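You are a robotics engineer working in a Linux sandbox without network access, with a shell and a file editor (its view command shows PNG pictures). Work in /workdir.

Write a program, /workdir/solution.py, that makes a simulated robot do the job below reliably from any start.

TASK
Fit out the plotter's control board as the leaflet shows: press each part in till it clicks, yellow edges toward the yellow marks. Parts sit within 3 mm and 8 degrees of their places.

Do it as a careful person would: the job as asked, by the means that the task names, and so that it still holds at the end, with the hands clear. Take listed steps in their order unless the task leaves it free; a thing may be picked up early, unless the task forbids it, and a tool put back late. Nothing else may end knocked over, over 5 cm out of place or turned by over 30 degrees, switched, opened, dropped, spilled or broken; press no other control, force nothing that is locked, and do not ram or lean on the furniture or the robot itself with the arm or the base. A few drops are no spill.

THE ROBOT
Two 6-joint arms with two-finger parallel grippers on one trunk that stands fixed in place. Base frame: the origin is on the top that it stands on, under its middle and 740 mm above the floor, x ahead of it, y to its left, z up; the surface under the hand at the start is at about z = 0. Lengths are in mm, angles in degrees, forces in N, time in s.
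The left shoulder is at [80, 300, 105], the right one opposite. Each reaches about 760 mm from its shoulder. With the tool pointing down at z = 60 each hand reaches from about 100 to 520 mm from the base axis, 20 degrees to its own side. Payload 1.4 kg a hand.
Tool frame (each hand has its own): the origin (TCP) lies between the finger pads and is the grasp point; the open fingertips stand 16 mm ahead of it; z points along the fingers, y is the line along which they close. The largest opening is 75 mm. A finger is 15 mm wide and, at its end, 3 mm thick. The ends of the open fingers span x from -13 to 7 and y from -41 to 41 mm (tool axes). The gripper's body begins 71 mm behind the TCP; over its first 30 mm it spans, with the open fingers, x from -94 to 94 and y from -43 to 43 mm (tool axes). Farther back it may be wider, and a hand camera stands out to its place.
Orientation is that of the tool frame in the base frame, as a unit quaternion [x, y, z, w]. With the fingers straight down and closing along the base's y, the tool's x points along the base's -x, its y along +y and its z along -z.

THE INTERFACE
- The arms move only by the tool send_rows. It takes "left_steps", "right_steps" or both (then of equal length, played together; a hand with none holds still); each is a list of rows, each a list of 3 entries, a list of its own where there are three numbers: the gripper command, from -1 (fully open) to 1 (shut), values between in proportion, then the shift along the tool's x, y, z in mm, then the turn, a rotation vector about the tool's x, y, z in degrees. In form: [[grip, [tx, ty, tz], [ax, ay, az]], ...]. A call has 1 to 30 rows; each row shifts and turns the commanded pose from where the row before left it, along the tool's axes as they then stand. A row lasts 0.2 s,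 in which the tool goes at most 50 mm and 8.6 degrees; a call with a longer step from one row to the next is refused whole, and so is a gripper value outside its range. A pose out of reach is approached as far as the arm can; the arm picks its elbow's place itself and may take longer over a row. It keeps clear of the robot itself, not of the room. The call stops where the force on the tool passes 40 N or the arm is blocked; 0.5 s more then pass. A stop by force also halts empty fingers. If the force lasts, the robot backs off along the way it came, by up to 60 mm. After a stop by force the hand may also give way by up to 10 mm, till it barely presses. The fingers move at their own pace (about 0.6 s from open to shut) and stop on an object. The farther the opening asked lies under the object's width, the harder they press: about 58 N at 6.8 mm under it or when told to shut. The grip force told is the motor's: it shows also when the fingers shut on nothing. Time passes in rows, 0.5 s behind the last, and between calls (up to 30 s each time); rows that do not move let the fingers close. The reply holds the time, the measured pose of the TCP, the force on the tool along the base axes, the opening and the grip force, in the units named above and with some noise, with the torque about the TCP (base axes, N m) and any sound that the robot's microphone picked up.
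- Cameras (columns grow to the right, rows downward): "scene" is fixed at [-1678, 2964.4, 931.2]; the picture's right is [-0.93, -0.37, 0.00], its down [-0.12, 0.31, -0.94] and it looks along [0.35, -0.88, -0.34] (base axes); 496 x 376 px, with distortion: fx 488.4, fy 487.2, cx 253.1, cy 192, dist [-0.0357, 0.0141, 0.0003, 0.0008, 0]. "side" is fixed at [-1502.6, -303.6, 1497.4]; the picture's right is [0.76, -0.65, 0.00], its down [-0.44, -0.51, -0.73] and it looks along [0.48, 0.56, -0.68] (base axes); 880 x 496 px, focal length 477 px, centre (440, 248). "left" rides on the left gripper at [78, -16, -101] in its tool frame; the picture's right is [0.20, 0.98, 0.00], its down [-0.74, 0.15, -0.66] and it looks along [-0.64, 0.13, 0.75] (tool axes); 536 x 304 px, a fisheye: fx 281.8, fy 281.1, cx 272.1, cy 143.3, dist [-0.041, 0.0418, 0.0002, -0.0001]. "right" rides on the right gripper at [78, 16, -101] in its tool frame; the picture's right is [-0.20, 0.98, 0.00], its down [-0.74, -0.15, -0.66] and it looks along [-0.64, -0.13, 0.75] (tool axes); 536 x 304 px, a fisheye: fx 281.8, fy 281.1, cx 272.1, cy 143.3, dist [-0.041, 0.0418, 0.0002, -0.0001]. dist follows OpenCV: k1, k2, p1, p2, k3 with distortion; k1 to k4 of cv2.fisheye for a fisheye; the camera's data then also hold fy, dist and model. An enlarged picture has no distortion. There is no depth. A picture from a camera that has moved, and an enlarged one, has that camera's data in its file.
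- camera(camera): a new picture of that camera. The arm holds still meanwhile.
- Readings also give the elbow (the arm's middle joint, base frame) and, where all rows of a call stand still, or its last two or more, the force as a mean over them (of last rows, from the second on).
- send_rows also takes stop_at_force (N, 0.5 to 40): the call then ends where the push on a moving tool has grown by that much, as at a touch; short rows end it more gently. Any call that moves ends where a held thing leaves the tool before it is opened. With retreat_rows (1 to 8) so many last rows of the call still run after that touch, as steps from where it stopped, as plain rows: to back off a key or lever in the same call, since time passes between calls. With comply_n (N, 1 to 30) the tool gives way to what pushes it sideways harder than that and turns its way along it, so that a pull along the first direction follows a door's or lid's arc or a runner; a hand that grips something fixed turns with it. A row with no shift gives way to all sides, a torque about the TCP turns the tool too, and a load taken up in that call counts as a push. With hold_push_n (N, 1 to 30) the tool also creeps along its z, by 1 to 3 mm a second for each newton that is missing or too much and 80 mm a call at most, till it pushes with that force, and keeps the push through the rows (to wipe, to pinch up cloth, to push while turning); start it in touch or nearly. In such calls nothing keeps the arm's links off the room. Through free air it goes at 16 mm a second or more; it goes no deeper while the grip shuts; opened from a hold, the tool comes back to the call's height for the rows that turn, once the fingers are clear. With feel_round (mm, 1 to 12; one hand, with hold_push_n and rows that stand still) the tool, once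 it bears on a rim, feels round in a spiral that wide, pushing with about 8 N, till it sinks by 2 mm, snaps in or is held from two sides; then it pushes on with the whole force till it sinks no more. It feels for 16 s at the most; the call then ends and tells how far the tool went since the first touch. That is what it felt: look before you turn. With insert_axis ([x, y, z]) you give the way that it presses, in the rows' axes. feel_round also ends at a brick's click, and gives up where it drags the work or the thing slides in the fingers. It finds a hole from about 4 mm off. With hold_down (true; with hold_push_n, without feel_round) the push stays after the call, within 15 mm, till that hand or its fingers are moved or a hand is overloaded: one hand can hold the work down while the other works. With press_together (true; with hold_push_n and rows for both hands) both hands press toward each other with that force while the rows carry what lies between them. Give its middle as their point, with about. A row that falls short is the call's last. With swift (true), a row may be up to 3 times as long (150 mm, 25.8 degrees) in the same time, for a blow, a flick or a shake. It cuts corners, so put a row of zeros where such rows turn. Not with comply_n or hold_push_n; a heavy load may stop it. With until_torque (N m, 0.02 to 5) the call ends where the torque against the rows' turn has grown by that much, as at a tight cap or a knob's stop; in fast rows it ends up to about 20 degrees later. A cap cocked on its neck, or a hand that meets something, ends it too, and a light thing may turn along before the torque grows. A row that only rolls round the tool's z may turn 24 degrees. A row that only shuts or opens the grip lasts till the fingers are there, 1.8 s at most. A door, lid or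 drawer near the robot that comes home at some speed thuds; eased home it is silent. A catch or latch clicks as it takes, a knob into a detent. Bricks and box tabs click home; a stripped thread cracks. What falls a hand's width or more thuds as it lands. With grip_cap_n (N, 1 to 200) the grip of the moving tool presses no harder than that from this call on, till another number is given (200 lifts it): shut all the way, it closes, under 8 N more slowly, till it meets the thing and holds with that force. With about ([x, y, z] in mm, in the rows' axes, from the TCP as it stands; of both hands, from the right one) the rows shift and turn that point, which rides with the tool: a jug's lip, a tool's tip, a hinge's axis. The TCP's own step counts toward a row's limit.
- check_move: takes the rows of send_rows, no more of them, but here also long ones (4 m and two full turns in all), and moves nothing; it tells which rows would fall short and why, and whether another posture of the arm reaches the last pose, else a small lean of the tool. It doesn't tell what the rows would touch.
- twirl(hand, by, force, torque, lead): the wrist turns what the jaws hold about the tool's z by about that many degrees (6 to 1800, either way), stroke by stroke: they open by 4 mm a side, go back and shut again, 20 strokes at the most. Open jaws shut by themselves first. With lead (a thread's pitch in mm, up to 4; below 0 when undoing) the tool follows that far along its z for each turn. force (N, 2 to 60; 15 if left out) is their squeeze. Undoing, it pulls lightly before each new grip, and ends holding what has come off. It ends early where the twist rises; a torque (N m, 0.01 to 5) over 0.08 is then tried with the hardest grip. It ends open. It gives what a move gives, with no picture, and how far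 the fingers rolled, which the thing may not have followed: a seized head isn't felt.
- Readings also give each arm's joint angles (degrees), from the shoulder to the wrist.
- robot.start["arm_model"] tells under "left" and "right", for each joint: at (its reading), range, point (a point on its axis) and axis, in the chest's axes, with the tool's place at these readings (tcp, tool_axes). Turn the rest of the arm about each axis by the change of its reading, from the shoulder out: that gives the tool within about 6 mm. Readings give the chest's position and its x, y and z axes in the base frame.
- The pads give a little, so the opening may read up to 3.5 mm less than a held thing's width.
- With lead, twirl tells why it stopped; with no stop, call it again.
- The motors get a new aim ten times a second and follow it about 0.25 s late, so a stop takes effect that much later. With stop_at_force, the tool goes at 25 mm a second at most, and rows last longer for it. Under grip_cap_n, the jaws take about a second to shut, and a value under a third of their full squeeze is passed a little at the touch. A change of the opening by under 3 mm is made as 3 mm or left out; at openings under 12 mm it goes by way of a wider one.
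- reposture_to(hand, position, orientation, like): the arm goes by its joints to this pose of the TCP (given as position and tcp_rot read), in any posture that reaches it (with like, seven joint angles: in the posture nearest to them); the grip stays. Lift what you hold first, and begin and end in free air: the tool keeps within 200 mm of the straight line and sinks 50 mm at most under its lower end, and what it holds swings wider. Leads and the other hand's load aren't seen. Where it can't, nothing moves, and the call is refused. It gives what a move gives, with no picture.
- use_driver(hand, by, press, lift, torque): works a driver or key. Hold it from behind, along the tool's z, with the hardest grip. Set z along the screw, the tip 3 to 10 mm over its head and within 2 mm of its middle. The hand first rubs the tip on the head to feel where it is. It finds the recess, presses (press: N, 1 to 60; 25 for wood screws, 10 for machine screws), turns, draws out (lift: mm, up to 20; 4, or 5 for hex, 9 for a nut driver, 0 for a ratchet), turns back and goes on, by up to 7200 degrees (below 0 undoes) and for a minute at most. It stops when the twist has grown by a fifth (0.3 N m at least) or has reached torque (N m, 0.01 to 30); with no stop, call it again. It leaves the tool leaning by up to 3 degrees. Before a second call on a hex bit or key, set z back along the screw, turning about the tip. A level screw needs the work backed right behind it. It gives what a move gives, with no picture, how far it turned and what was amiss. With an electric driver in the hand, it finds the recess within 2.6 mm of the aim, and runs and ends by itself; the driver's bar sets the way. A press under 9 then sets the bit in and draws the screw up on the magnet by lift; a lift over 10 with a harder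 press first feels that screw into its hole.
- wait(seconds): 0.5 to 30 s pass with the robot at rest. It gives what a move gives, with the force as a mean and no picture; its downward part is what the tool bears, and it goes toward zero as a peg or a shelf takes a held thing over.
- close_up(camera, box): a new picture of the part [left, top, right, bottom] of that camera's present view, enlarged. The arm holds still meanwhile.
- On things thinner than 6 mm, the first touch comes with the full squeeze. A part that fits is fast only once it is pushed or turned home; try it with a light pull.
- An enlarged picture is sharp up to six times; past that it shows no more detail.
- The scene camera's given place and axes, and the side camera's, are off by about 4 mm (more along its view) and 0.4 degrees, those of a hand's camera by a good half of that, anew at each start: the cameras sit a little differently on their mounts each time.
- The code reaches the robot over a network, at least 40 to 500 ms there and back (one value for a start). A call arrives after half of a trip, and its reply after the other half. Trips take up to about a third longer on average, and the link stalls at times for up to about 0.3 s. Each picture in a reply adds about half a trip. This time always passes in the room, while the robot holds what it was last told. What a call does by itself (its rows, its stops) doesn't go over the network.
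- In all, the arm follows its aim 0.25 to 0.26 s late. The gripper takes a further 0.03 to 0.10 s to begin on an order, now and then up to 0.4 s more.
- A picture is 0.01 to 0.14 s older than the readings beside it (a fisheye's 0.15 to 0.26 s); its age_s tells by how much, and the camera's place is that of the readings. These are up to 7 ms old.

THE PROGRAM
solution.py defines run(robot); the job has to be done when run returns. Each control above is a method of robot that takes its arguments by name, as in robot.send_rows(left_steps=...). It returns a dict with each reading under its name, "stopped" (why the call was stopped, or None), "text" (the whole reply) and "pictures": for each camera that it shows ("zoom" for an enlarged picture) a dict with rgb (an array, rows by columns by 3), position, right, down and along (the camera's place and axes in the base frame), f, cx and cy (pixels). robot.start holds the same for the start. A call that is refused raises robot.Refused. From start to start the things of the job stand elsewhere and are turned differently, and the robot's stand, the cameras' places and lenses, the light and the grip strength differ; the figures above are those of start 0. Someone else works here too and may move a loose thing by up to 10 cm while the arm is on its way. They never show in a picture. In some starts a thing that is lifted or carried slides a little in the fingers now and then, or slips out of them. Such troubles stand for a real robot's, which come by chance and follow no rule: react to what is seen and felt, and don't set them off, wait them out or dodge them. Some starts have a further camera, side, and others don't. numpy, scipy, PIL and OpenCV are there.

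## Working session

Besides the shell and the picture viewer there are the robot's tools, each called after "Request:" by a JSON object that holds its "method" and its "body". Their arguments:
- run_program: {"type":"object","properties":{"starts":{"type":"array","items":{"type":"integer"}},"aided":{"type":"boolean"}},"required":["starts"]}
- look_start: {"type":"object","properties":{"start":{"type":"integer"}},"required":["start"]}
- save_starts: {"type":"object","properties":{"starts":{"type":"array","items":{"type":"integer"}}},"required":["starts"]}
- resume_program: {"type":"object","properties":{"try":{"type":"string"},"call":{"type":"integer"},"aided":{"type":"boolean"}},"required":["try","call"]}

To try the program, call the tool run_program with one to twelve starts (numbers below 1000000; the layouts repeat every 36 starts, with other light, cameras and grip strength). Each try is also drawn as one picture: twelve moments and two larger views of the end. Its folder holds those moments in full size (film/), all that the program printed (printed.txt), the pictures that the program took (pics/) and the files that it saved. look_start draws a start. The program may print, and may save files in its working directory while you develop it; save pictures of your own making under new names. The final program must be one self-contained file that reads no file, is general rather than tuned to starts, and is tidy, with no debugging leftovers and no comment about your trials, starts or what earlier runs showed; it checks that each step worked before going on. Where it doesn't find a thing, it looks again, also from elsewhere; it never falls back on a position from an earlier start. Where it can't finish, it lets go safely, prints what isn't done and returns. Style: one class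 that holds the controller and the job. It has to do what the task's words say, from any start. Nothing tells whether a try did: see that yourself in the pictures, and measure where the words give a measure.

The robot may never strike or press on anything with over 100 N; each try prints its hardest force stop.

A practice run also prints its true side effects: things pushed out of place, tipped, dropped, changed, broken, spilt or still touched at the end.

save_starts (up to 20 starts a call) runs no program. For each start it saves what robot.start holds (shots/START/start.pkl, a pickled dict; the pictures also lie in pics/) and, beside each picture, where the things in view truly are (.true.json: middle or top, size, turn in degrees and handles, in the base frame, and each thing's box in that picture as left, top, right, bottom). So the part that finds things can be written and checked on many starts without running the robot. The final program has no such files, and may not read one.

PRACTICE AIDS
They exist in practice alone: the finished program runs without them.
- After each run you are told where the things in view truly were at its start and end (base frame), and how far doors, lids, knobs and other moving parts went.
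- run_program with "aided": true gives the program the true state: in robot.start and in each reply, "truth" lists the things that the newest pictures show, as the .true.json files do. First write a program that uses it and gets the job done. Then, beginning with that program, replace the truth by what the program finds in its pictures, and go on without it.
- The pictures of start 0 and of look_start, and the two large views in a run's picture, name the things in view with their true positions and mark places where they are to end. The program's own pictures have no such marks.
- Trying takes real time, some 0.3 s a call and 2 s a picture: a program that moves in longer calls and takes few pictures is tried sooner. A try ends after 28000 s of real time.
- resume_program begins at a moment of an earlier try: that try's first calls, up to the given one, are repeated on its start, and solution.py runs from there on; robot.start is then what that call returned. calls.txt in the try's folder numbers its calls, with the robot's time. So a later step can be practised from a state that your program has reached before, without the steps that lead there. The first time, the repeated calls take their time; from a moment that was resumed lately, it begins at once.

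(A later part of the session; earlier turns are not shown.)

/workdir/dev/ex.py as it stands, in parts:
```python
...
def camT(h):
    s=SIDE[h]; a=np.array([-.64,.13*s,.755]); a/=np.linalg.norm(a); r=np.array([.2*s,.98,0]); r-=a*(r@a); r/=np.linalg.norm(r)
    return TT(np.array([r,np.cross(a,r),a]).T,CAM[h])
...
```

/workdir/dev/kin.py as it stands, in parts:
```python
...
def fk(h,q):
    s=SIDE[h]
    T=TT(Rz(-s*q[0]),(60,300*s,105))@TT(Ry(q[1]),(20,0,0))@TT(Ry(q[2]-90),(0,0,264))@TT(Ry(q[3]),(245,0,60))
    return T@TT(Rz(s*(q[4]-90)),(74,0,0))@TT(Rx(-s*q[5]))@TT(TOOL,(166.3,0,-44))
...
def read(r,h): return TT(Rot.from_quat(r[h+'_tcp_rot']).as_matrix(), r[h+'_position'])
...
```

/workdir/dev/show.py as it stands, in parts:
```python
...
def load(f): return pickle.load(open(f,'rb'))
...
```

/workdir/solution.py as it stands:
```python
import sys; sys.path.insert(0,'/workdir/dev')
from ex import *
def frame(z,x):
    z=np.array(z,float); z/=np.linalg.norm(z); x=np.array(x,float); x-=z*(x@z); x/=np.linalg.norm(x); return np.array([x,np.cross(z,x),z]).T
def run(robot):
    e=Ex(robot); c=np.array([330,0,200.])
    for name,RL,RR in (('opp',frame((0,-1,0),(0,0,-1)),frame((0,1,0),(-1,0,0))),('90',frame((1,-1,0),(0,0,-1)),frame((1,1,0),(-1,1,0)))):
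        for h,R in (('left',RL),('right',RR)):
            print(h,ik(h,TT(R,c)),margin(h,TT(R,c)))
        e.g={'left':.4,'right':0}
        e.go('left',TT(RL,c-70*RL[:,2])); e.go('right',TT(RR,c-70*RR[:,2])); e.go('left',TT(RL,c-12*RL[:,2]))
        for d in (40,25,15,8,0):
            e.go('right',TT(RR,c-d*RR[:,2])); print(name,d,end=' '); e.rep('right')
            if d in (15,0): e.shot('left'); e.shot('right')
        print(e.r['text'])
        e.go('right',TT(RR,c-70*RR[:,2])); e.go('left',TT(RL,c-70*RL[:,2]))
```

View /tmp/a.png

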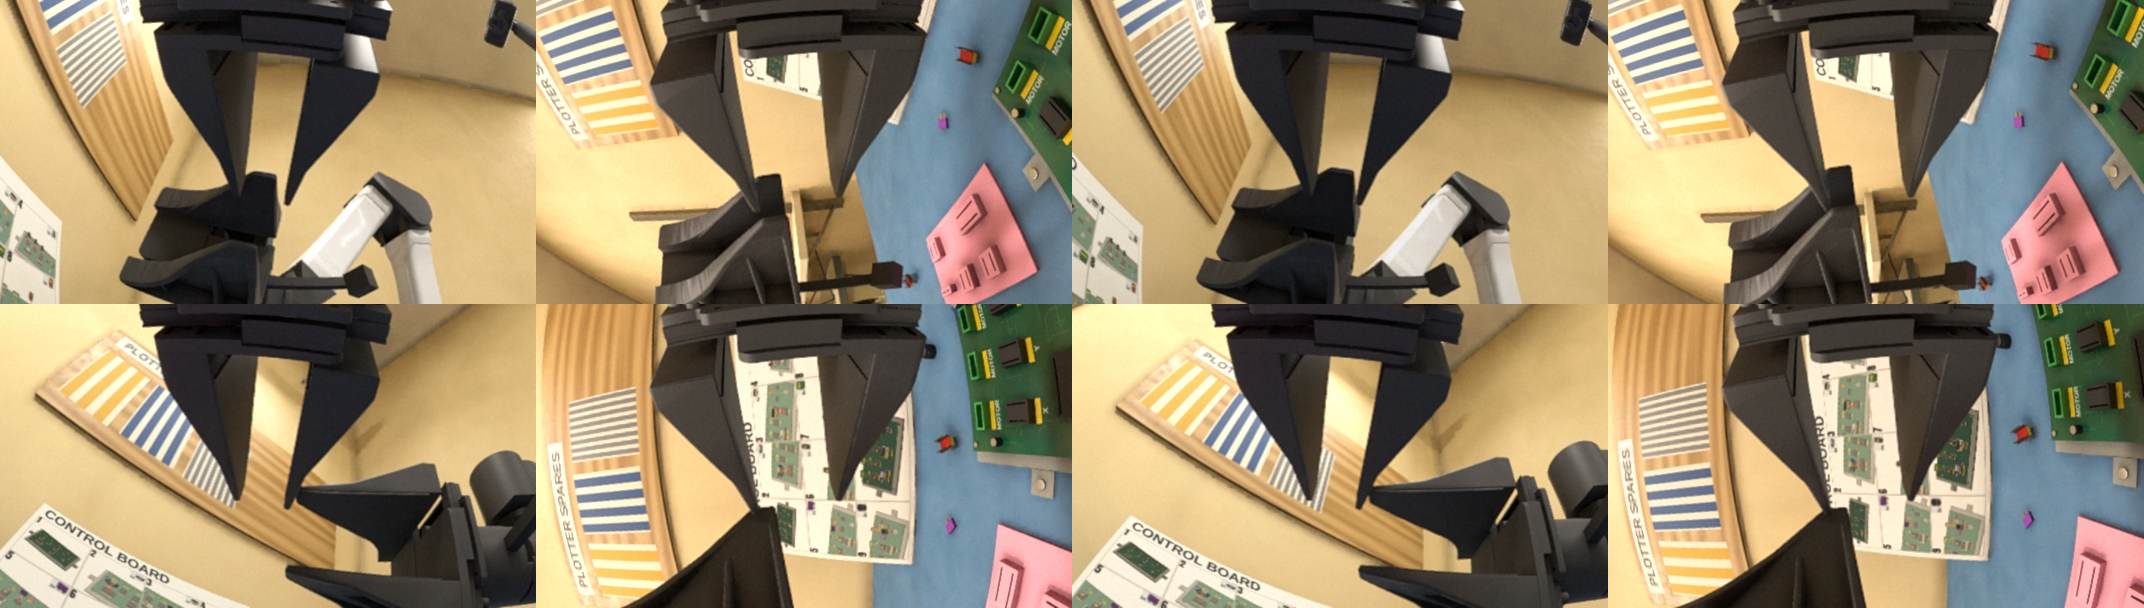

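```bash
mkdir -p /workdir/src; cd /workdir/src
cat > a_geom.py <<'E'
"""Fits the loose parts into the plotter's control board with two arms and their hand cameras.

Lengths are in mm and angles in degrees. Poses are 4 x 4 matrices.
"""
import itertools
from functools import lru_cache
from types import SimpleNamespace as Record

import cv2
import numpy as np
from scipy.optimize import least_squares
from scipy.spatial import ConvexHull
from scipy.spatial.transform import Rotation

# ---------------------------------------------------------------- poses

X, Y, Z = np.eye(3)


def norm(v):
    return np.linalg.norm(v, axis=-1)


def unit(v):
    return v / (norm(v)[..., None] + 1e-12)


def pose(rotation=np.eye(3), position=(0, 0, 0)):
    rotation, position = np.asarray(rotation, float), np.asarray(position, float)
    T = np.zeros(np.broadcast_shapes(rotation.shape[:-2], position.shape[:-1]) + (4, 4))
    T[..., :3, :3], T[..., :3, 3], T[..., 3, 3] = rotation, position, 1
    return T


def shift(*position):
    return pose(position=position[0] if len(position) == 1 else position)


def turn(axis, angle):
    """Rotation about coordinate axis 0, 1 or 2."""
    a = np.radians(angle)
    i, j = (axis + 1) % 3, (axis + 2) % 3
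    T = np.zeros(np.shape(a) + (4, 4))
    T[..., axis, axis] = T[..., 3, 3] = 1
    T[..., i, i] = T[..., j, j] = np.cos(a)
    T[..., j, i], T[..., i, j] = np.sin(a), -np.sin(a)
    return T


def spin(vector):
    return pose(Rotation.from_rotvec(vector, degrees=True).as_matrix())


def twist(T):
    return Rotation.from_matrix(T[..., :3, :3]).as_rotvec(degrees=True)


def inv(T):
    R = np.swapaxes(T[..., :3, :3], -1, -2)
    return pose(R, -(R @ T[..., :3, 3:])[..., 0])


def carry(T, points):
    """Points of a frame, seen from the frame that it stands in."""
    if np.ndim(points) == 1:
        return T[..., :3, :3] @ points + T[..., :3, 3]
    return points @ np.swapaxes(T[..., :3, :3], -1, -2) + T[..., None, :3, 3]


def nudge(T, step, about):
    """T shifted by step[:3] and turned by step[3:] about one of its own points."""
    centre = carry(T, about)
    return shift(centre + step[:3]) @ spin(step[3:]) @ shift(-centre) @ T


def difference(T, U, about=np.zeros(3)):
    """The step that nudges U to T."""
    return np.concatenate([carry(T, about) - carry(U, about), twist(T @ inv(U))], -1)


def facing(direction):
    """A rotation whose z axis lies along direction."""
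    z = unit(np.asarray(direction, float))
    x = unit(np.cross(Y if abs(z[1]) < .99 else X, z))
    return pose(np.array([x, np.cross(z, x), z]).T)


def directions(count):
    k = np.arange(count) + .5
    z, a = 1 - 2 * k / count, k * np.pi * (3 - 5 ** .5)
    return np.c_[np.sqrt(1 - z * z) * np.cos(a), np.sqrt(1 - z * z) * np.sin(a), z]


def grid(*axes):
    return np.stack(np.meshgrid(*axes, indexing='ij'), -1).reshape(-1, len(axes))


# ---------------------------------------------------------------- convex solids

FACES = 12


def solid(corners):
    """The outward planes of the convex hull of some corners."""
    planes = np.unique(ConvexHull(corners).equations.round(5), axis=0)
    return np.resize(planes, (FACES, 4))


def cuboid(low, high):
    return np.resize(np.r_[np.c_[np.eye(3), -np.array(high)], np.c_[-np.eye(3), low]], (FACES, 4))


def placed(T, solids):
    return solids @ inv(T)


def gap(points, solids):
    """Distance of each point from the nearest solid; never too large, and negative inside."""
    flat = np.reshape(points, (-1, 3)).astype('f4')
    nearest = np.full(len(flat), 999, 'f4')
    for planes in np.asarray(solids, 'f4'):
        np.minimum(nearest, (planes[:, :3] @ flat.T + planes[:, 3:]).max(0), out=nearest)
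    return nearest.reshape(np.shape(points)[:-1])


def hidden(eye, points, solids, margin=0.):
    """Which points have a solid between them and the eye."""
    behind = np.zeros(len(points), bool)
    for planes in solids:
        start, rate = planes[:, :3] @ eye + planes[:, 3] - margin, planes[:, :3] @ (points - eye).T + 1e-9
        t = -start[:, None] / rate
        enter, leave = np.where(rate < 0, t, 0).max(0), np.where(rate > 0, t, 1).min(0)
        behind |= np.maximum(enter, 0) < np.minimum(leave, 1)
    return behind


# ---------------------------------------------------------------- the robot

SIDE = {'left': 1, 'right': -1}
OTHER = {'left': 'right', 'right': 'left'}
LOW = np.array([-148., -88, 2, -88, 2, -118])
HIGH = np.array([173., 118, 175, 88, 178, 118])
FLANGE = pose([[0, 0, 1], [0, 1, 0], [-1, 0, 0]], (166.3, 0, -44))
OPEN = 75.
TIP = 16.


def links(hand, joints):
    """Frames of the upper arm, forearm, wrist and tool."""
    s, q = SIDE[hand], np.moveaxis(np.asarray(joints, float), -1, 0)
    upper = shift(60, 300 * s, 105) @ turn(2, -s * q[0]) @ shift(20, 0, 0) @ turn(1, q[1])
    fore = upper @ shift(0, 0, 264) @ turn(1, q[2] - 90)
    wrist = fore @ shift(245, 0, 60) @ turn(1, q[3])
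    tool = wrist @ shift(74, 0, 0) @ turn(2, s * (q[4] - 90)) @ turn(0, -s * q[5]) @ FLANGE
    return upper, fore, wrist, tool


def forward(hand, joints):
    return links(hand, joints)[3]


def backward(hand, T):
    """Joint angles for tool poses; NaN where the arm is too short."""
    s, flange = SIDE[hand], T @ inv(FLANGE)
    x, y, z = np.moveaxis(flange[..., :3, 3] - (60, 300 * s, 105), -1, 0)
    heading = np.degrees(np.arctan2(y, x))
    M = turn(2, -heading) @ flange
    yaw = np.degrees(np.arcsin(np.clip(M[..., 1, 0], -1, 1)))
    pitch = np.arctan2(-M[..., 2, 0], M[..., 0, 0])
    pitch += 2 * np.pi * (pitch < -1.75)
    roll = np.degrees(np.arctan2(-M[..., 1, 2], M[..., 1, 1]))
    r, z = np.hypot(x, y) - 20 - 74 * np.cos(pitch), z + 74 * np.sin(pitch)
    cosine = (264 ** 2 + r * r + z * z - 245 ** 2 - 60 ** 2) / (2 * 264 * np.hypot(r, z))
    lean = np.arctan2(r, z) - np.arccos(np.where(np.abs(cosine) > 1, np.nan, cosine))
    fore = np.arctan2(264 * np.cos(lean) - z, r - 264 * np.sin(lean)) + np.arctan2(60, 245)
    lean, fore, pitch = np.degrees([lean, fore, pitch])
    return np.stack([-s * heading, lean, fore - lean + 90, pitch - fore, 90 + s * yaw, -s * roll], -1)


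def jacobian(hand, joints):
    """Tool shift and turn for one degree of each joint."""
    return difference(forward(hand, joints + .01 * np.eye(6)), forward(hand, joints)).T / .01


FINGER = [(16, -6, 2.5), (6, -15, 4.2), (-15, -36, 8), (-33, -55, 15), (-56, -96, 25), (-66, -96, 25)]


def finger_corners(width, sections):
    """Corners of a finger between sections given as z, rear x and thickness."""
    return np.array([(x, width / 2 + y, z) for z, rear, thick in sections for x in (7.3, rear) for y in (0, thick)])


@lru_cache(None)
def gripper_solids(hand, width):
    fingers = [solid(finger_corners(width, FINGER[a:b:b - a - 1]) * (1, s, 1))
               for a, b in ((0, 3), (2, 5), (4, 6)) for s in (1, -1)]
    y = -18 * SIDE[hand]
    body = [cuboid((-96, -43, -92), (13, 43, -64)), cuboid((-96, -31, -170), (-13, 31, -92)),
            cuboid((-13, y - 12, -132), (80, y + 12, -110)), cuboid((72, y - 20, -138), (112, y + 20, -96))]
    return np.array(fingers + body)


@lru_cache(None)
def finger_points(width):
    """Points on both fingers, closest together at their ends."""
    z = np.r_[16:4:-2, 4:-16:-4, -16:-67:-10]
    rear, thick = (np.interp(-z, [-f[0] for f in FINGER], [f[k] for f in FINGER]) for k in (1, 2))
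    points = np.array([(x, width / 2 + y, z[i]) for i in range(len(z))
                       for x in np.linspace(7.3, rear[i], 6) for y in (0, thick[i])])
    return np.r_[points, points * (1, -1, 1)]


@lru_cache(None)
def body_points(hand):
    y = -18 * SIDE[hand]
    return np.r_[grid(np.linspace(-96, 13, 5), (-43, 0, 43), (-64, -92)), grid((-96, -13), (-31, 31), (-115, -150)),
                 grid((20, 50), (y,), (-120,)), grid((72, 112), (y - 20, y + 20), (-96, -138))]


def arm_points(hand, joints):
    """Points along the middle of the arm's links."""
    upper, fore, wrist, tool = links(hand, joints)
    along = np.linspace(0, 1, 6)[:, None]
    return np.concatenate([carry(upper, along * (0, 0, 264)), carry(fore, along * (205, 0, 0) + (40, 0, 60)),
                           carry(wrist, along[::5] * (74, 0, 0)), carry(tool, np.array([(-44., 0, -125)]))], -2)
E
cat > build.py <<'E'
import glob,sys
src=''.join(open(f).read().rstrip('\n')+'\n\n\n' for f in sorted(glob.glob('/workdir/src/[a-z]_*.py'))).rstrip('\n')+'\n'
open('/workdir/dev/main.py','w').write(src)
if len(sys.argv)>1: open('/workdir/solution.py','w').write(src)
E
python3 build.py; cd ../dev; cat > survey_sel.py <<'E'
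from main import *
import kin, ex
np.set_printoptions(suppress=True,precision=1,linewidth=160)
rng=np.random.default_rng(0)
q=rng.uniform(LOW,HIGH,(5,6)); q[:,1]=[10,20,30,0,-10]; q[:,2]=[80,90,100,120,60]
print(np.abs(backward('right',forward('right',q))-q).max(), np.abs(forward('left',q[0])-kin.fk('left',q[0])).max())
h='left'; C=ex.camT(h)
Q=rng.uniform([-70,-60,20,20,30,-112],[70,50,130,82,150,112],(60000,6)).round()
T=forward(h,Q); P=np.concatenate([carry(T,finger_points(0)[::12]),carry(T,body_points(h))],1); A=arm_points(h,Q)
ok=(P[...,2].min(1)>110)&((P[...,0]-.36*P[...,2]).max(1)<400)&(P[...,1].min(1)>20)&(np.hypot(P[...,0],P[...,1]).min(1)>130)&(np.hypot(P[...,0]-60,P[...,1]-300).min(1)>130)&(A[...,1].min(1)>60)&(A[...,0].min(1)>-90)&(P[...,1].max(1)<620)
cam=T@C; ok&=(cam[:,2,2]<-.55)&(cam[:,2,3]>200)
Q,T,cam=Q[ok][:3000],T[ok][:3000],cam[ok][:3000]; print(ok.sum())
G=grid(np.arange(0,641,20.),np.arange(-60,701,20.),[10.]); G=G[(np.hypot(G[:,0]-60,G[:,1]-300)>75)&(np.hypot(G[:,0],G[:,1])>60)&(np.hypot(G[:,0]-60,G[:,1]-300)<640)]
S=[]
base=[cuboid((15,255,0),(105,345,150)),cuboid((-30,-30,0),(30,30,600))]
for q,t,c in zip(Q,T,cam):
    p=carry(inv(c),G); r=np.hypot(p[:,0],p[:,1]); th=np.arctan2(r,p[:,2]); uv=281.8*(th/r)[:,None]*p[:,:2]+(272,143)
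    d=norm(p); v=(uv[:,0]>35)&(uv[:,0]<500)&(uv[:,1]>25)&(uv[:,1]<280)&~hidden(c[:3,3],G,list(placed(t,gripper_solids(h,0)[:7]))+base,8)
    cos=(c[2,3]-10)/d
    S.append(v*np.clip(300/d*cos**.7,0,1))
S=np.array(S); 
def val(top): return (np.minimum(top[...,-1],.8)+.4*np.minimum(top[...,-2],.7)+.5*(top[...,-1]>.45)).mean(-1)
for n in (5,6,7):
    sel=list(rng.integers(len(S),size=n))
    for it in range(6):
        for k in range(n):
            rest=np.sort(S[[s for i,s in enumerate(sel) if i!=k]],0)[-2:]
            top=np.sort(np.stack([np.broadcast_to(rest[0],S.shape),np.broadcast_to(rest[1],S.shape),S],-1),-1)
            sel[k]=val(top).argmax()
    top=np.sort(S[sel],0); print(n,val(top.T),(top[-1]>.45).mean(),(top[-2]>.4).mean(),np.percentile(top[-1],[2,10,50]))
    for k in sel: print('  ',Q[k].astype(int).tolist(),T[k,:3,3],cam[k,:3,3],cam[k,:3,2]*10)
E
OMP_NUM_THREADS=1 python3 survey_sel.py
```

```text
2.842170943040401e-14 7.105427357601002e-14
1659
5 1.1982304753682376 0.9239766081871345 0.47201336675020883 [0.  0.5 0.7]
   [-7, -18, 122, 61, 38, 92] [306.4 170.9 218.5] [288.8 201.  342.3] [ 1.3 -1.9 -9.7]
   [-10, -6, 102, 75, 134, -102] [307.3 492.4 241.3] [290.4 476.3 367.8] [ 1.4  0.8 -9.9]
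   [-61, -22, 113, 82, 56, 95] [267.1 406.8 220. ] [276.5 409.7 348.2] [-1.2 -0.1 -9.9]
   [69, -5, 106, 80, 144, -105] [301.4 116.4 242.6] [271.2  97.4 366.2] [ 1.9  1.4 -9.7]
   [-41, 11, 97, 72, 33, 92] [411.3 388.9 217.8] [397.5 433.3 337.7] [ 0.7 -3.2 -9.5]
6 1.2811272586345321 0.9674185463659147 0.570593149540518 [0.  0.5 0.7]
   [-45, -2, 103, 81, 53, 53] [313.1 371.9 196.4] [289.7 353.2 321.4] [ 1.6  1.9 -9.7]
   [-3, -4, 102, 74, 50, 91] [344.4 174.1 222.4] [343.6 179.5 350.8] [ -0.   0. -10.]
   [-10, -19, 121, 80, 140, -94] [214.3 485.2 215.1] [212.9 457.9 340.8] [ 0.2  1.7 -9.9]
   [50, -14, 126, 79, 148, -81] [298.2 271.3 203.4] [259.5 245.6 323.3] [ 2.7  1.7 -9.5]
   [-48, -1, 110, 55, 44, 94] [381.  432.2 194.9] [357.3 434.8 321.3] [ 1.5  0.  -9.9]
   [8, -13, 111, 60, 45, 92] [309.8 114.7 239.3] [282.5 135.4 363.3] [ 2.1 -1.2 -9.7]
7 1.3467904879329533 0.9874686716791979 0.6240601503759399 [0.5 0.6 0.7]
   [-60, -19, 113, 72, 45, 110] [305.4 431.4 243.5] [290.9 453.2 369.4] [ 0.7 -1.6 -9.8]
   [-10, -6, 102, 75, 134, -102] [307.3 492.4 241.3] [290.4 476.3 367.8] [ 1.4  0.8 -9.9]
   [-3, -4, 102, 74, 50, 91] [344.4 174.1 222.4] [343.6 179.5 350.8] [ -0.   0. -10.]
   [26, 9, 99, 80, 137, -78] [379.7 312.  194. ] [356.1 296.8 319.4] [ 1.8  0.7 -9.8]
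   [-58, -18, 108, 79, 119, -97] [ 79.3 555.1 222.5] [ 45.8 540.1 345.7] [ 3.   0.9 -9.5]
   [8, -13, 111, 60, 45, 92] [309.8 114.7 239.3] [282.5 135.4 363.3] [ 2.1 -1.2 -9.7]
   [-48, -1, 110, 55, 44, 94] [381.  432.2 194.9] [357.3 434.8 321.3] [ 1.5  0.  -9.9]
```

```bash
cd /workdir/dev; python3 - <<'E'
import pickle,json
d=pickle.load(open('/workdir/shots/3/start.pkl','rb'))
print({k:v for k,v in d['pictures']['left'].items() if k!='rgb'})
print(json.load(open('/workdir/shots/3/pics/000_left.true.json')))
p=pickle.load(open('/workdir/runs/010_start1/shot001.pkl','rb')); print({k:v for k,v in p.items() if k not in('rgb','read')})
print([k for k in d])
E
python3 - <<'E'
import cv2
im=cv2.imread('/workdir/runs/014_start1/film.png'); print(im.shape)
E
ls ../runs/014_start1/film
```

```text
{'position': array([319.6, 281. , 217.6]), 'right': array([-2.065e-01,  9.785e-01, -9.000e-04]), 'down': array([0.7469, 0.1581, 0.6459]), 'along': array([ 0.6321,  0.1327, -0.7635]), 'f': 281.8, 'cx': 272.1, 'cy': 143.3, 'fy': 281.1, 'dist': array([-0.041 ,  0.0418,  0.0002, -0.0001]), 'model': 'fisheye', 'age_s': 0.17}
{'time_s': 0.0, 'things': [{'name': 'controller module', 'centre': [293.0, 189.0, 9.0], 'size': [44.0, 18.0, 18.0], 'yaw': 95.0, 'tilt': 0, 'foot_top_z': [0.0, 18.0], 'box': [104, -121, 183, -74]}, {'name': 'display module', 'centre': [349.0, -134.0, 8.0], 'size': [38.0, 29.0, 16.0], 'yaw': -106.0, 'tilt': 0, 'foot_top_z': [0.0, 17.0]}, {'name': 'stepper driver module', 'centre': [344.0, 160.0, 11.0], 'size': [15.0, 21.0, 25.0], 'yaw': 89.0, 'tilt': 116, 'foot_top_z': [-1.0, 23.0], 'box': [82, -51, 131, -10]}, {'name': 'stepper driver module', 'centre': [437.0, 378.0, 13.0], 'size': [15.0, 21.0, 25.0], 'yaw': 147.0, 'tilt': 180, 'foot_top_z': [0.0, 25.0], 'box': [345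, 92, 374, 124]}, {'name': 'relay', 'centre': [398.0, -153.0, 8.0], 'size': [16.0, 22.0, 32.0], 'yaw': 11.0, 'tilt': 90, 'foot_top_z': [0.0, 16.0]}, {'name': 'motor plug', 'centre': [413.0, -331.0, 7.0], 'size': [22.0, 13.0, 24.0], 'yaw': 6.0, 'tilt': 90, 'foot_top_z': [0.0, 13.0]}, {'name': 'motor plug', 'centre': [307.0, -62.0, 21.0], 'size': [22.0, 13.0, 24.0], 'yaw': 27.0, 'tilt': 0, 'foot_top_z': [9.0, 33.0]}, {'name': 'motor plug', 'centre': [462.0, -158.0, 7.0], 'size': [22.0, 13.0, 24.0], 'yaw': 176.0, 'tilt': 90, 'foot_top_z': [0.0, 13.0], 'box': [-50, 81, -46, 90]}, {'name': 'power plug', 'centre': [445.0, 37.0, 6.0], 'size': [13.0, 13.0, 24.0], 'yaw': -70.0, 'tilt': 90, 'foot_top_z': [0.0, 13.0], 'box': [15, 63, 39, 85]}, {'name': 'menu knob', 'centre': [462.0, 129.0, 9.0], 'size': [19.0, 19.0, 18.0], 'yaw': 111.0, 'tilt': 0, 'foot_top_z': [0.0, 18.0], 'box': [80, 80, 106, 108]}, {'name': 'parts holder', 'centre': [315.0, 300.0, 8.0], 'size': [176.0, 120.0, 15.0], 'yaw': -90.0, 'tilt': 0, 'foot_top_z': [0.0, 15.0], 'box': [141, -149, 468, 53]}, {'name': 'parts holder', 'centre': [315.0, -240.0, 8.0], 'size': [176.0, 120.0, 15.0], 'yaw': -90.0, 'tilt': 0, 'foot_top_z': [0.0, 15.0]}, {'name': 'leaflet', 'centre': [638.0, 63.0, 133.0], 'size': [420.0, 193.0, 265.0], 'yaw': -95.0, 'tilt': 0, 'foot_top_z': [0.0, 265.0], 'box': [-52, 101, 250, 436]}]}
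{'position': array([ 465.1, -393. ,  158.7]), 'right': array([0.9873, 0.155 , 0.0348]), 'down': array([ 0.0714, -0.6289,  0.7743]), 'along': array([ 0.1419, -0.762 , -0.6319]), 'f': 1999.5, 'cx': 237.8, 'cy': 989.1, 'age_s': 0.195, 'q': array([-25.1,  47.1,  49.2,  76.5,  97. ,  44. ]), 'hand': 'right', 'box': (np.float64(244.01013640806167), np.float64(16.176213698617403), np.float64(308.01013640806167), np.float64(80.1762136986174)), 'truth': [{'name': 'controller module', 'centre': [377.0, -157.0, 20.0], 'size': [44.0, 18.0, 18.0], 'yaw': 37.0, 'tilt': 0, 'foot_top_z': [11.0, 29.0]}, {'name': 'display module', 'centre': [581.0, -356.0, 8.0], 'size': [38.0, 29.0, 16.0], 'yaw': -18.0, 'tilt': 0, 'foot_top_z': [0.0, 17.0]}, {'name': 'stepper driver module', 'centre': [335.0, 318.0, 13.0], 'size': [15.0, 21.0, 25.0], 'yaw': 119.0, 'tilt': 180, 'foot_top_z': [0.0, 25.0]}, {'name': 'stepper driver module', 'centre': [453.0, -13.0, 13.0], 'size': [15.0, 21.0, 25.0], 'yaw': 110.0, 'tilt': 180, 'foot_top_z': [0.0, 25.0]}, {'name': 'purple fuse', 'centre': [464.0, 87.0, 2.0], 'size': [19.0, 5.0, 20.0], 'yaw': -132.0, 'tilt': 87, 'foot_top_z': [-1.0, 6.0]}, {'name': 'relay', 'centre': [164.0, -177.0, 8.0], 'size': [16.0, 22.0, 32.0], 'yaw': -11.0, 'tilt': 90, 'foot_top_z': [0.0, 16.0]}, {'name': 'motor plug', 'centre': [453.0, -233.0, 7.0], 'size': [22.0, 13.0, 24.0], 'yaw': 147.0, 'tilt': 90, 'foot_top_z': [0.0, 13.0]}, {'name': 'motor plug', 'centre': [434.0, -309.0, 7.0], 'size': [22.0, 13.0, 24.0], 'yaw': -78.0, 'tilt': 90, 'foot_top_z': [0.0, 13.0]}, {'name': 'motor plug', 'centre': [485.0, -485.0, 7.0], 'size': [22.0, 13.0, 24.0], 'yaw': -6.0, 'tilt': 90, 'foot_top_z': [0.0, 13.0]}, {'name': 'power plug', 'centre': [329.0, -244.0, 11.0], 'size': [13.0, 13.0, 24.0], 'yaw':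 88.0, 'tilt': 90, 'foot_top_z': [5.0, 18.0]}, {'name': 'menu knob', 'centre': [480.0, -129.0, 9.0], 'size': [19.0, 19.0, 18.0], 'yaw': 80.0, 'tilt': 0, 'foot_top_z': [0.0, 18.0]}, {'name': 'parts holder', 'centre': [315.0, 150.0, 8.0], 'size': [176.0, 120.0, 15.0], 'yaw': -90.0, 'tilt': 0, 'foot_top_z': [0.0, 15.0]}, {'name': 'parts holder', 'centre': [315.0, -390.0, 8.0], 'size': [176.0, 120.0, 15.0], 'yaw': -90.0, 'tilt': 0, 'foot_top_z': [0.0, 15.0]}, {'name': 'leaflet', 'centre': [647.0, -30.0, 133.0], 'size': [420.0, 193.0, 265.0], 'yaw': -93.0, 'tilt': 0, 'foot_top_z': [0.0, 265.0]}], 'width': 75.0}
['stopped', 'text', 'time', 'left_position', 'left_tcp_rot', 'left_force', 'left_ft_torque', 'left_width', 'left_gripper_force', 'left_joint angles', 'left_elbow', 'right_position', 'right_tcp_rot', 'right_force', 'right_ft_torque', 'right_width', 'right_gripper_force', 'right_joint angles', 'right_elbow', 'chest position', 'chest axes', 'pictures', 'arm_model']
(1000, 1280, 3)
00_0s.png
01_9s.png
02_9s.png
03_15s.png
04_20s.png
05_20s.png
06_26s.png
07_26s.png
08_32s.png
09_37s.png
10_37s.png
11_39s.png
```

View /workdir/runs/014_start1/film.png

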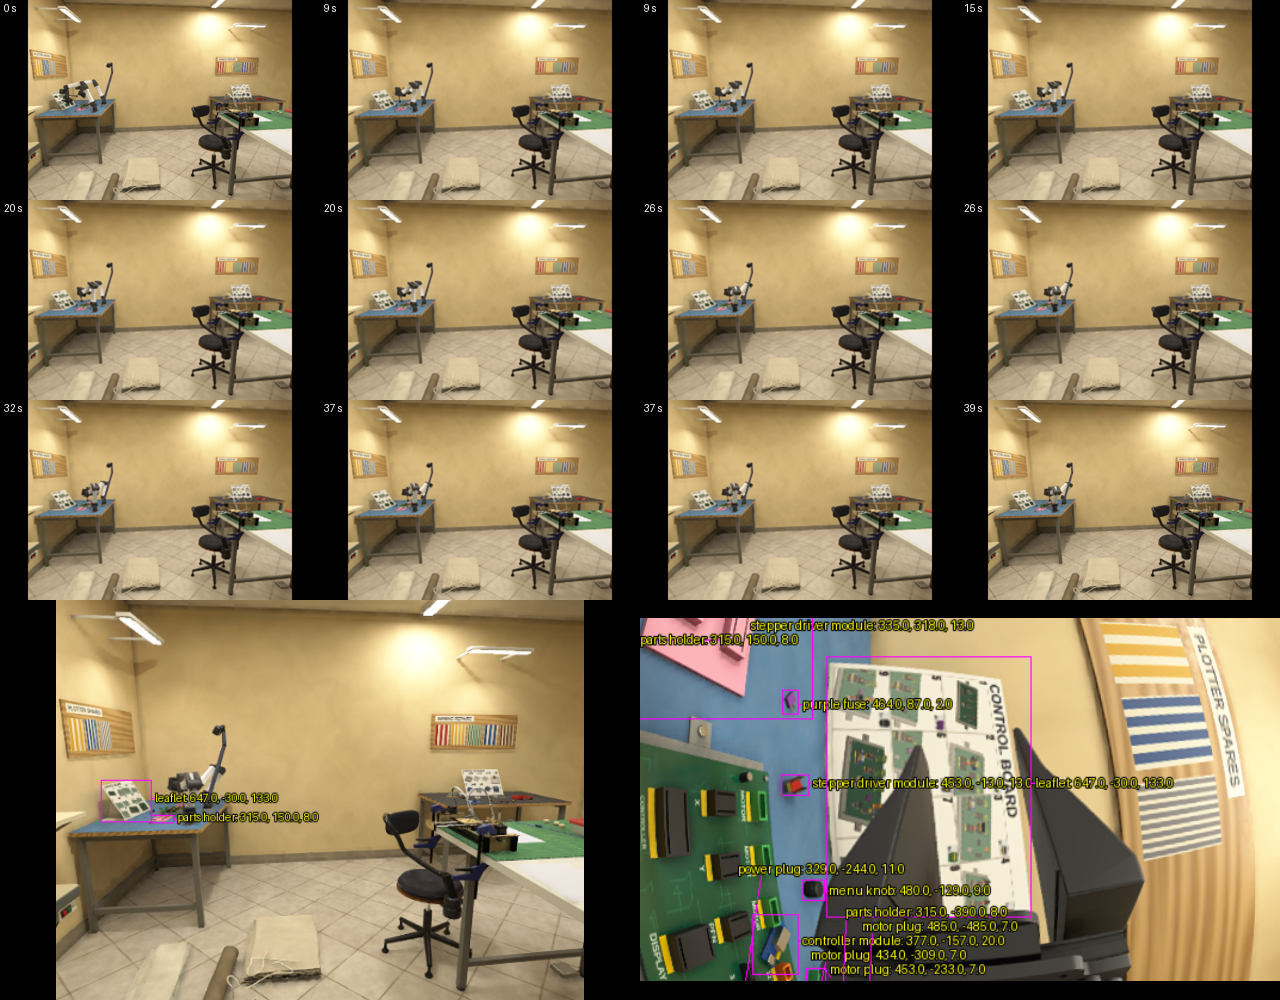

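```bash
cd /workdir/src; cat > c_view.py <<'E'
# ---------------------------------------------------------------- pictures

WIDTH, HEIGHT = 536, 304


def camera_pose(picture):
    axes = np.array([picture['right'], picture['down'], picture['along']]).T
    return pose(Rotation.from_matrix(axes).as_matrix(), picture['position'])


def lens_of(picture):
    return Record(focal=np.array([picture['f'], picture.get('fy', picture['f'])]), bend=picture.get('dist'),
                  centre=np.array([picture['cx'], picture['cy']]) - .5, size=np.array(picture['rgb'].shape[1::-1]))


def pixels(lens, points):
    """Where points given in the camera's frame fall in the picture."""
    if lens.bend is None:
        return lens.focal * points[..., :2] / np.maximum(points[..., 2:], 1) + lens.centre
    out = norm(points[..., :2]) + 1e-9
    angle = np.arctan2(out, points[..., 2])
    bent = angle * (1 + angle ** 2 * np.polyval(lens.bend[::-1], angle ** 2))
    return lens.focal * (bent / out)[..., None] * points[..., :2] + lens.centre


def project(view, points):
    return pixels(view.lens, carry(inv(view.eye), points))


def within(lens, uv, border=0):
    return ((uv >= border) & (uv <= lens.size - 1 - border)).all(-1)


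def sample(image, uv):
    """The picture's values at pixels given as rows by columns by 2."""
    uv = uv.astype('f4')
    return cv2.remap(image, uv[..., 0], uv[..., 1], cv2.INTER_LINEAR, borderMode=cv2.BORDER_REPLICATE)
E
cat > m_arm.py <<'E'
# ---------------------------------------------------------------- the controller and the job

class Setback(Exception):
    """A step did not come off."""


FIXED = np.array([cuboid((-40, -35, 0), (35, 35, 900))]
                 + [cuboid((0, y - 50, 0), (110, y + 50, 150)) for y in (300, -300)]
                 + [cuboid((15, y - 105, 0), (105, y + 105, 22)) for y in (300, -300)])
PARKED = np.array([-25., -20, 110, 70, 90, 0])


class Fitter:
    def __init__(self, robot):
        self.robot, self.readings = robot, robot.start
        self.random = np.random.default_rng(0)
        self.command = {hand: self.reading(hand) for hand in SIDE}
        self.offset = {hand: np.zeros(6) for hand in SIDE}
        self.grip = {hand: -1. for hand in SIDE}
        self.lens = {hand: lens_of(robot.start['pictures'][hand]) for hand in SIDE}
        self.given_mount = {hand: inv(self.tool(hand)) @ camera_pose(robot.start['pictures'][hand]) for hand in SIDE}
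        self.mount = dict(self.given_mount)
        self.leaflet = placed(shift(440, 0, 0) @ turn(1, 20), cuboid((0, -700, -100), (300, 700, 400)))

    # ------------------------------------------------------------ the arms

    def reading(self, hand):
        rotation = Rotation.from_quat(self.readings[hand + '_tcp_rot']).as_matrix()
        return backward(hand, pose(rotation, self.readings[hand + '_position']))

    def joints(self, hand):
        return self.reading(hand) + self.offset[hand]

    def tool(self, hand):
        return forward(hand, self.joints(hand))

    def width(self, hand):
        return self.readings[hand + '_width']

    def slack(self, hand, joints):
        """How far the joints are from their limits; negative out of reach."""
        room = np.minimum(joints - np.maximum(self.offset[hand], 0) - LOW, HIGH + np.minimum(self.offset[hand], 0) - joints)
        return np.nan_to_num(room.min(-1), nan=-99)

    def send(self, hand, commands, **options):
        """Plays joint commands, one a row. Returns why they were stopped, or None."""
        for first in range(0, len(commands), 30):
            part = np.array(commands[first:first + 30])
            tools = forward(hand, np.r_[[self.command[hand]], part])
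            steps = inv(tools[:-1]) @ tools[1:]
            rows = [[self.grip[hand], S[:3, 3].tolist(), twist(S).tolist()] for S in steps]
            self.readings = self.robot.send_rows(**{hand + '_steps': rows}, **options)
            self.command[hand] = part[-1]
            if self.readings['stopped']:
                self.command[hand] = self.reading(hand)
                return self.readings['stopped']
        return None

    def paced(self, hand, start, goal, speed=45.):
        """Commands along a straight line of joint angles, with no row longer than speed."""
        tools = forward(hand, np.linspace(start, goal, 21))
        steps = inv(tools[:-1]) @ tools[1:]
        count = int(20 * max(norm(steps[:, :3, 3]).max() / speed, norm(twist(steps)).max() / 8)) + 1
        return list(np.linspace(start, goal, count + 1)[1:])

    def set_width(self, hand, width):
        self.grip[hand] = float(np.clip(1 - 2 * width / OPEN, -1, 1))
        self.send(hand, [self.command[hand]])

    def arm_solids(self, hand, joints=None):
        upper, fore, wrist, tool = links(hand, self.joints(hand) if joints is None else joints)
        return np.r_[placed(tool, gripper_solids(hand, round(self.width(hand)))),
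                     [placed(upper, cuboid((-35, -45, 0), (35, 45, 300))), placed(fore, cuboid((0, -40, 0), (275, 40, 95))),
                      placed(wrist, cuboid((-35, -45, -40), (110, 45, 45)))]]

    def clearance(self, hand, joints, solids, floor=0.):
        """The least gap between the arm and the solids or a level floor, for each set of joint angles."""
        points = carry(forward(hand, joints), np.r_[finger_points(round(self.width(hand)))[::7], body_points(hand)])
        limbs = arm_points(hand, joints)
        own = norm(points[..., None, :] - limbs[..., None, :6, :]).min((-1, -2)) - 45
        return np.min([gap(points, solids).min(-1), points[..., 2].min(-1) - floor, own,
                       gap(limbs[..., 4:, :], solids).min(-1) - 40], 0)

    def surroundings(self, hand):
        return np.r_[FIXED, [self.leaflet], self.arm_solids(OTHER[hand])]

    def travel(self, hand, goal):
        """Moves through free air to the given joint angles."""
        start, solids = self.joints(hand), self.surroundings(hand)
        ends = self.clearance(hand, np.array([start, goal]), solids, 40)

        def free(a, b):
            way = np.linspace(a, b, int(np.abs(b - a).max() / 3) + 3)
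            tcp = forward(hand, np.r_[way, [start, goal]])[:, :3, 3]
            wanted = np.minimum(15, (ends - 2 + .25 * norm(tcp[:-2, None] - tcp[-2:])).min(1))
            return (self.clearance(hand, way, solids, 40) > wanted).all()

        def detours():
            yield []
            for spread in np.linspace(3, 45, 150):
                middle = start + self.random.uniform(.1, .9) * (goal - start)
                yield [middle + self.random.normal(size=6) * spread + (0, -spread / 2, 0, 0, 0, 0)]
            for spread in np.linspace(3, 30, 150):
                yield [end + self.random.normal(size=6) * spread + (0, -spread, 0, 0, 0, 0) for end in (start, goal)]

        for via in detours():
            stops = [start, *via, goal]
            if all(self.slack(hand, q) > 2 for q in via) and all(map(free, stops, stops[1:])):
                stops = [self.command[hand]] + [q - self.offset[hand] for q in stops[1:]]
                if self.send(hand, [row for a, b in zip(stops, stops[1:]) for row in self.paced(hand, a, b)] + stops[-1:]):
                    raise Setback('the arm was stopped on its way')
                return
        raise Setback('there is no free way for the arm')

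    # ------------------------------------------------------------ the cameras

    def eye(self, hand):
        return self.tool(hand) @ self.mount[hand]

    def picture(self, hand, target=None, radius=0.):
        """The hand camera's whole view, or a close-up of a ball round the target."""
        if target is None:
            picture = self.robot.camera(camera=hand)['pictures'][hand]
        else:
            point = carry(inv(self.eye(hand)), target)
            half = np.clip(self.lens[hand].focal[0] * radius / norm(point), 36, HEIGHT / 2)
            middle = np.clip(pixels(self.lens[hand], point), half, self.lens[hand].size - half)
            picture = self.robot.close_up(camera=hand, box=np.r_[middle - half, middle + half].tolist())['pictures']['zoom']
        reading = backward(hand, camera_pose(picture) @ inv(self.given_mount[hand]))
        tool = forward(hand, reading + self.offset[hand])
        return Record(hand=hand, rgb=picture['rgb'], lens=lens_of(picture), reading=reading, tool=tool,
                      eye=tool @ self.mount[hand], width=self.width(hand), cache={},
                      blockers=np.r_[placed(tool, gripper_solids(hand, round(self.width(hand), 1))[:7]),
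                                     self.arm_solids(OTHER[hand]), FIXED[:3]])
E
python3 build.py; cd ../dev; cat > harness.py <<'E'
import os,sys,pickle,time
os.environ['OMP_NUM_THREADS']='1'
from main import *
import main
cv2.setNumThreads(1)
np.set_printoptions(suppress=True,precision=2,linewidth=170)
class Dev(Fitter):
    n=0; tag=''
    def __init__(s,robot):
        s.logf=open('log.txt','w'); s.t0=time.time(); s.truth={}
        super().__init__(robot); s.note(robot.start)
        pickle.dump({k:v for k,v in robot.start.items()},open('start.pkl','wb'))
    def note(s,r):
        s.last_truth=r.get('truth') or getattr(s,'last_truth',None)
    def log(s,*a):
        print(f"[{s.readings['time']:.0f}/{time.time()-s.t0:.0f}/{time.process_time():.0f}]",*a,file=s.logf,flush=True)
    def picture(s,hand,target=None,radius=0.):
        v=super().picture(hand,target,radius); v.n=s.n; v.tag=s.tag; v.target=target; v.offset=s.offset[hand].copy(); v.mount=s.mount[hand].copy(); v.given=s.given_mount[hand]; v.truth=s.readings.get('truth')
        pickle.dump(v,open(f'view{s.n:03d}.pkl','wb')); s.n+=1
        return v
E
cat > ../solution.py <<'E'
import sys; sys.path.insert(0,'/workdir/dev')
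from harness import *
POSES=[[-3,-4,102,74,50,91],[8,-13,111,60,45,92],[26,9,99,80,137,-78],[-48,-1,110,55,44,94],[-60,-19,113,72,45,110],[-58,-18,108,79,119,-97],[-10,-6,102,75,134,-102],[15,-10,100,60,90,0],[45,-5,105,70,90,0]]
def run(robot):
    f=Dev(robot)
    for h in SIDE:
        f.tag='finger'
        for w in (75,40,15):
            f.set_width(h,w); f.picture(h,carry(f.tool(h),np.array([0,0,8.])),w/2+18)
        f.set_width(h,0); f.travel(h,PARKED)
    for h in SIDE:
        f.tag='survey'
        for q in POSES:
            try: f.travel(h,np.array(q,float))
            except Setback as e: f.log(h,q,e); continue
            f.picture(h); f.log(h,q,f.reading(h)-q,f.readings['stopped'])
        f.travel(h,PARKED)
E
```

```text
(no output)
```

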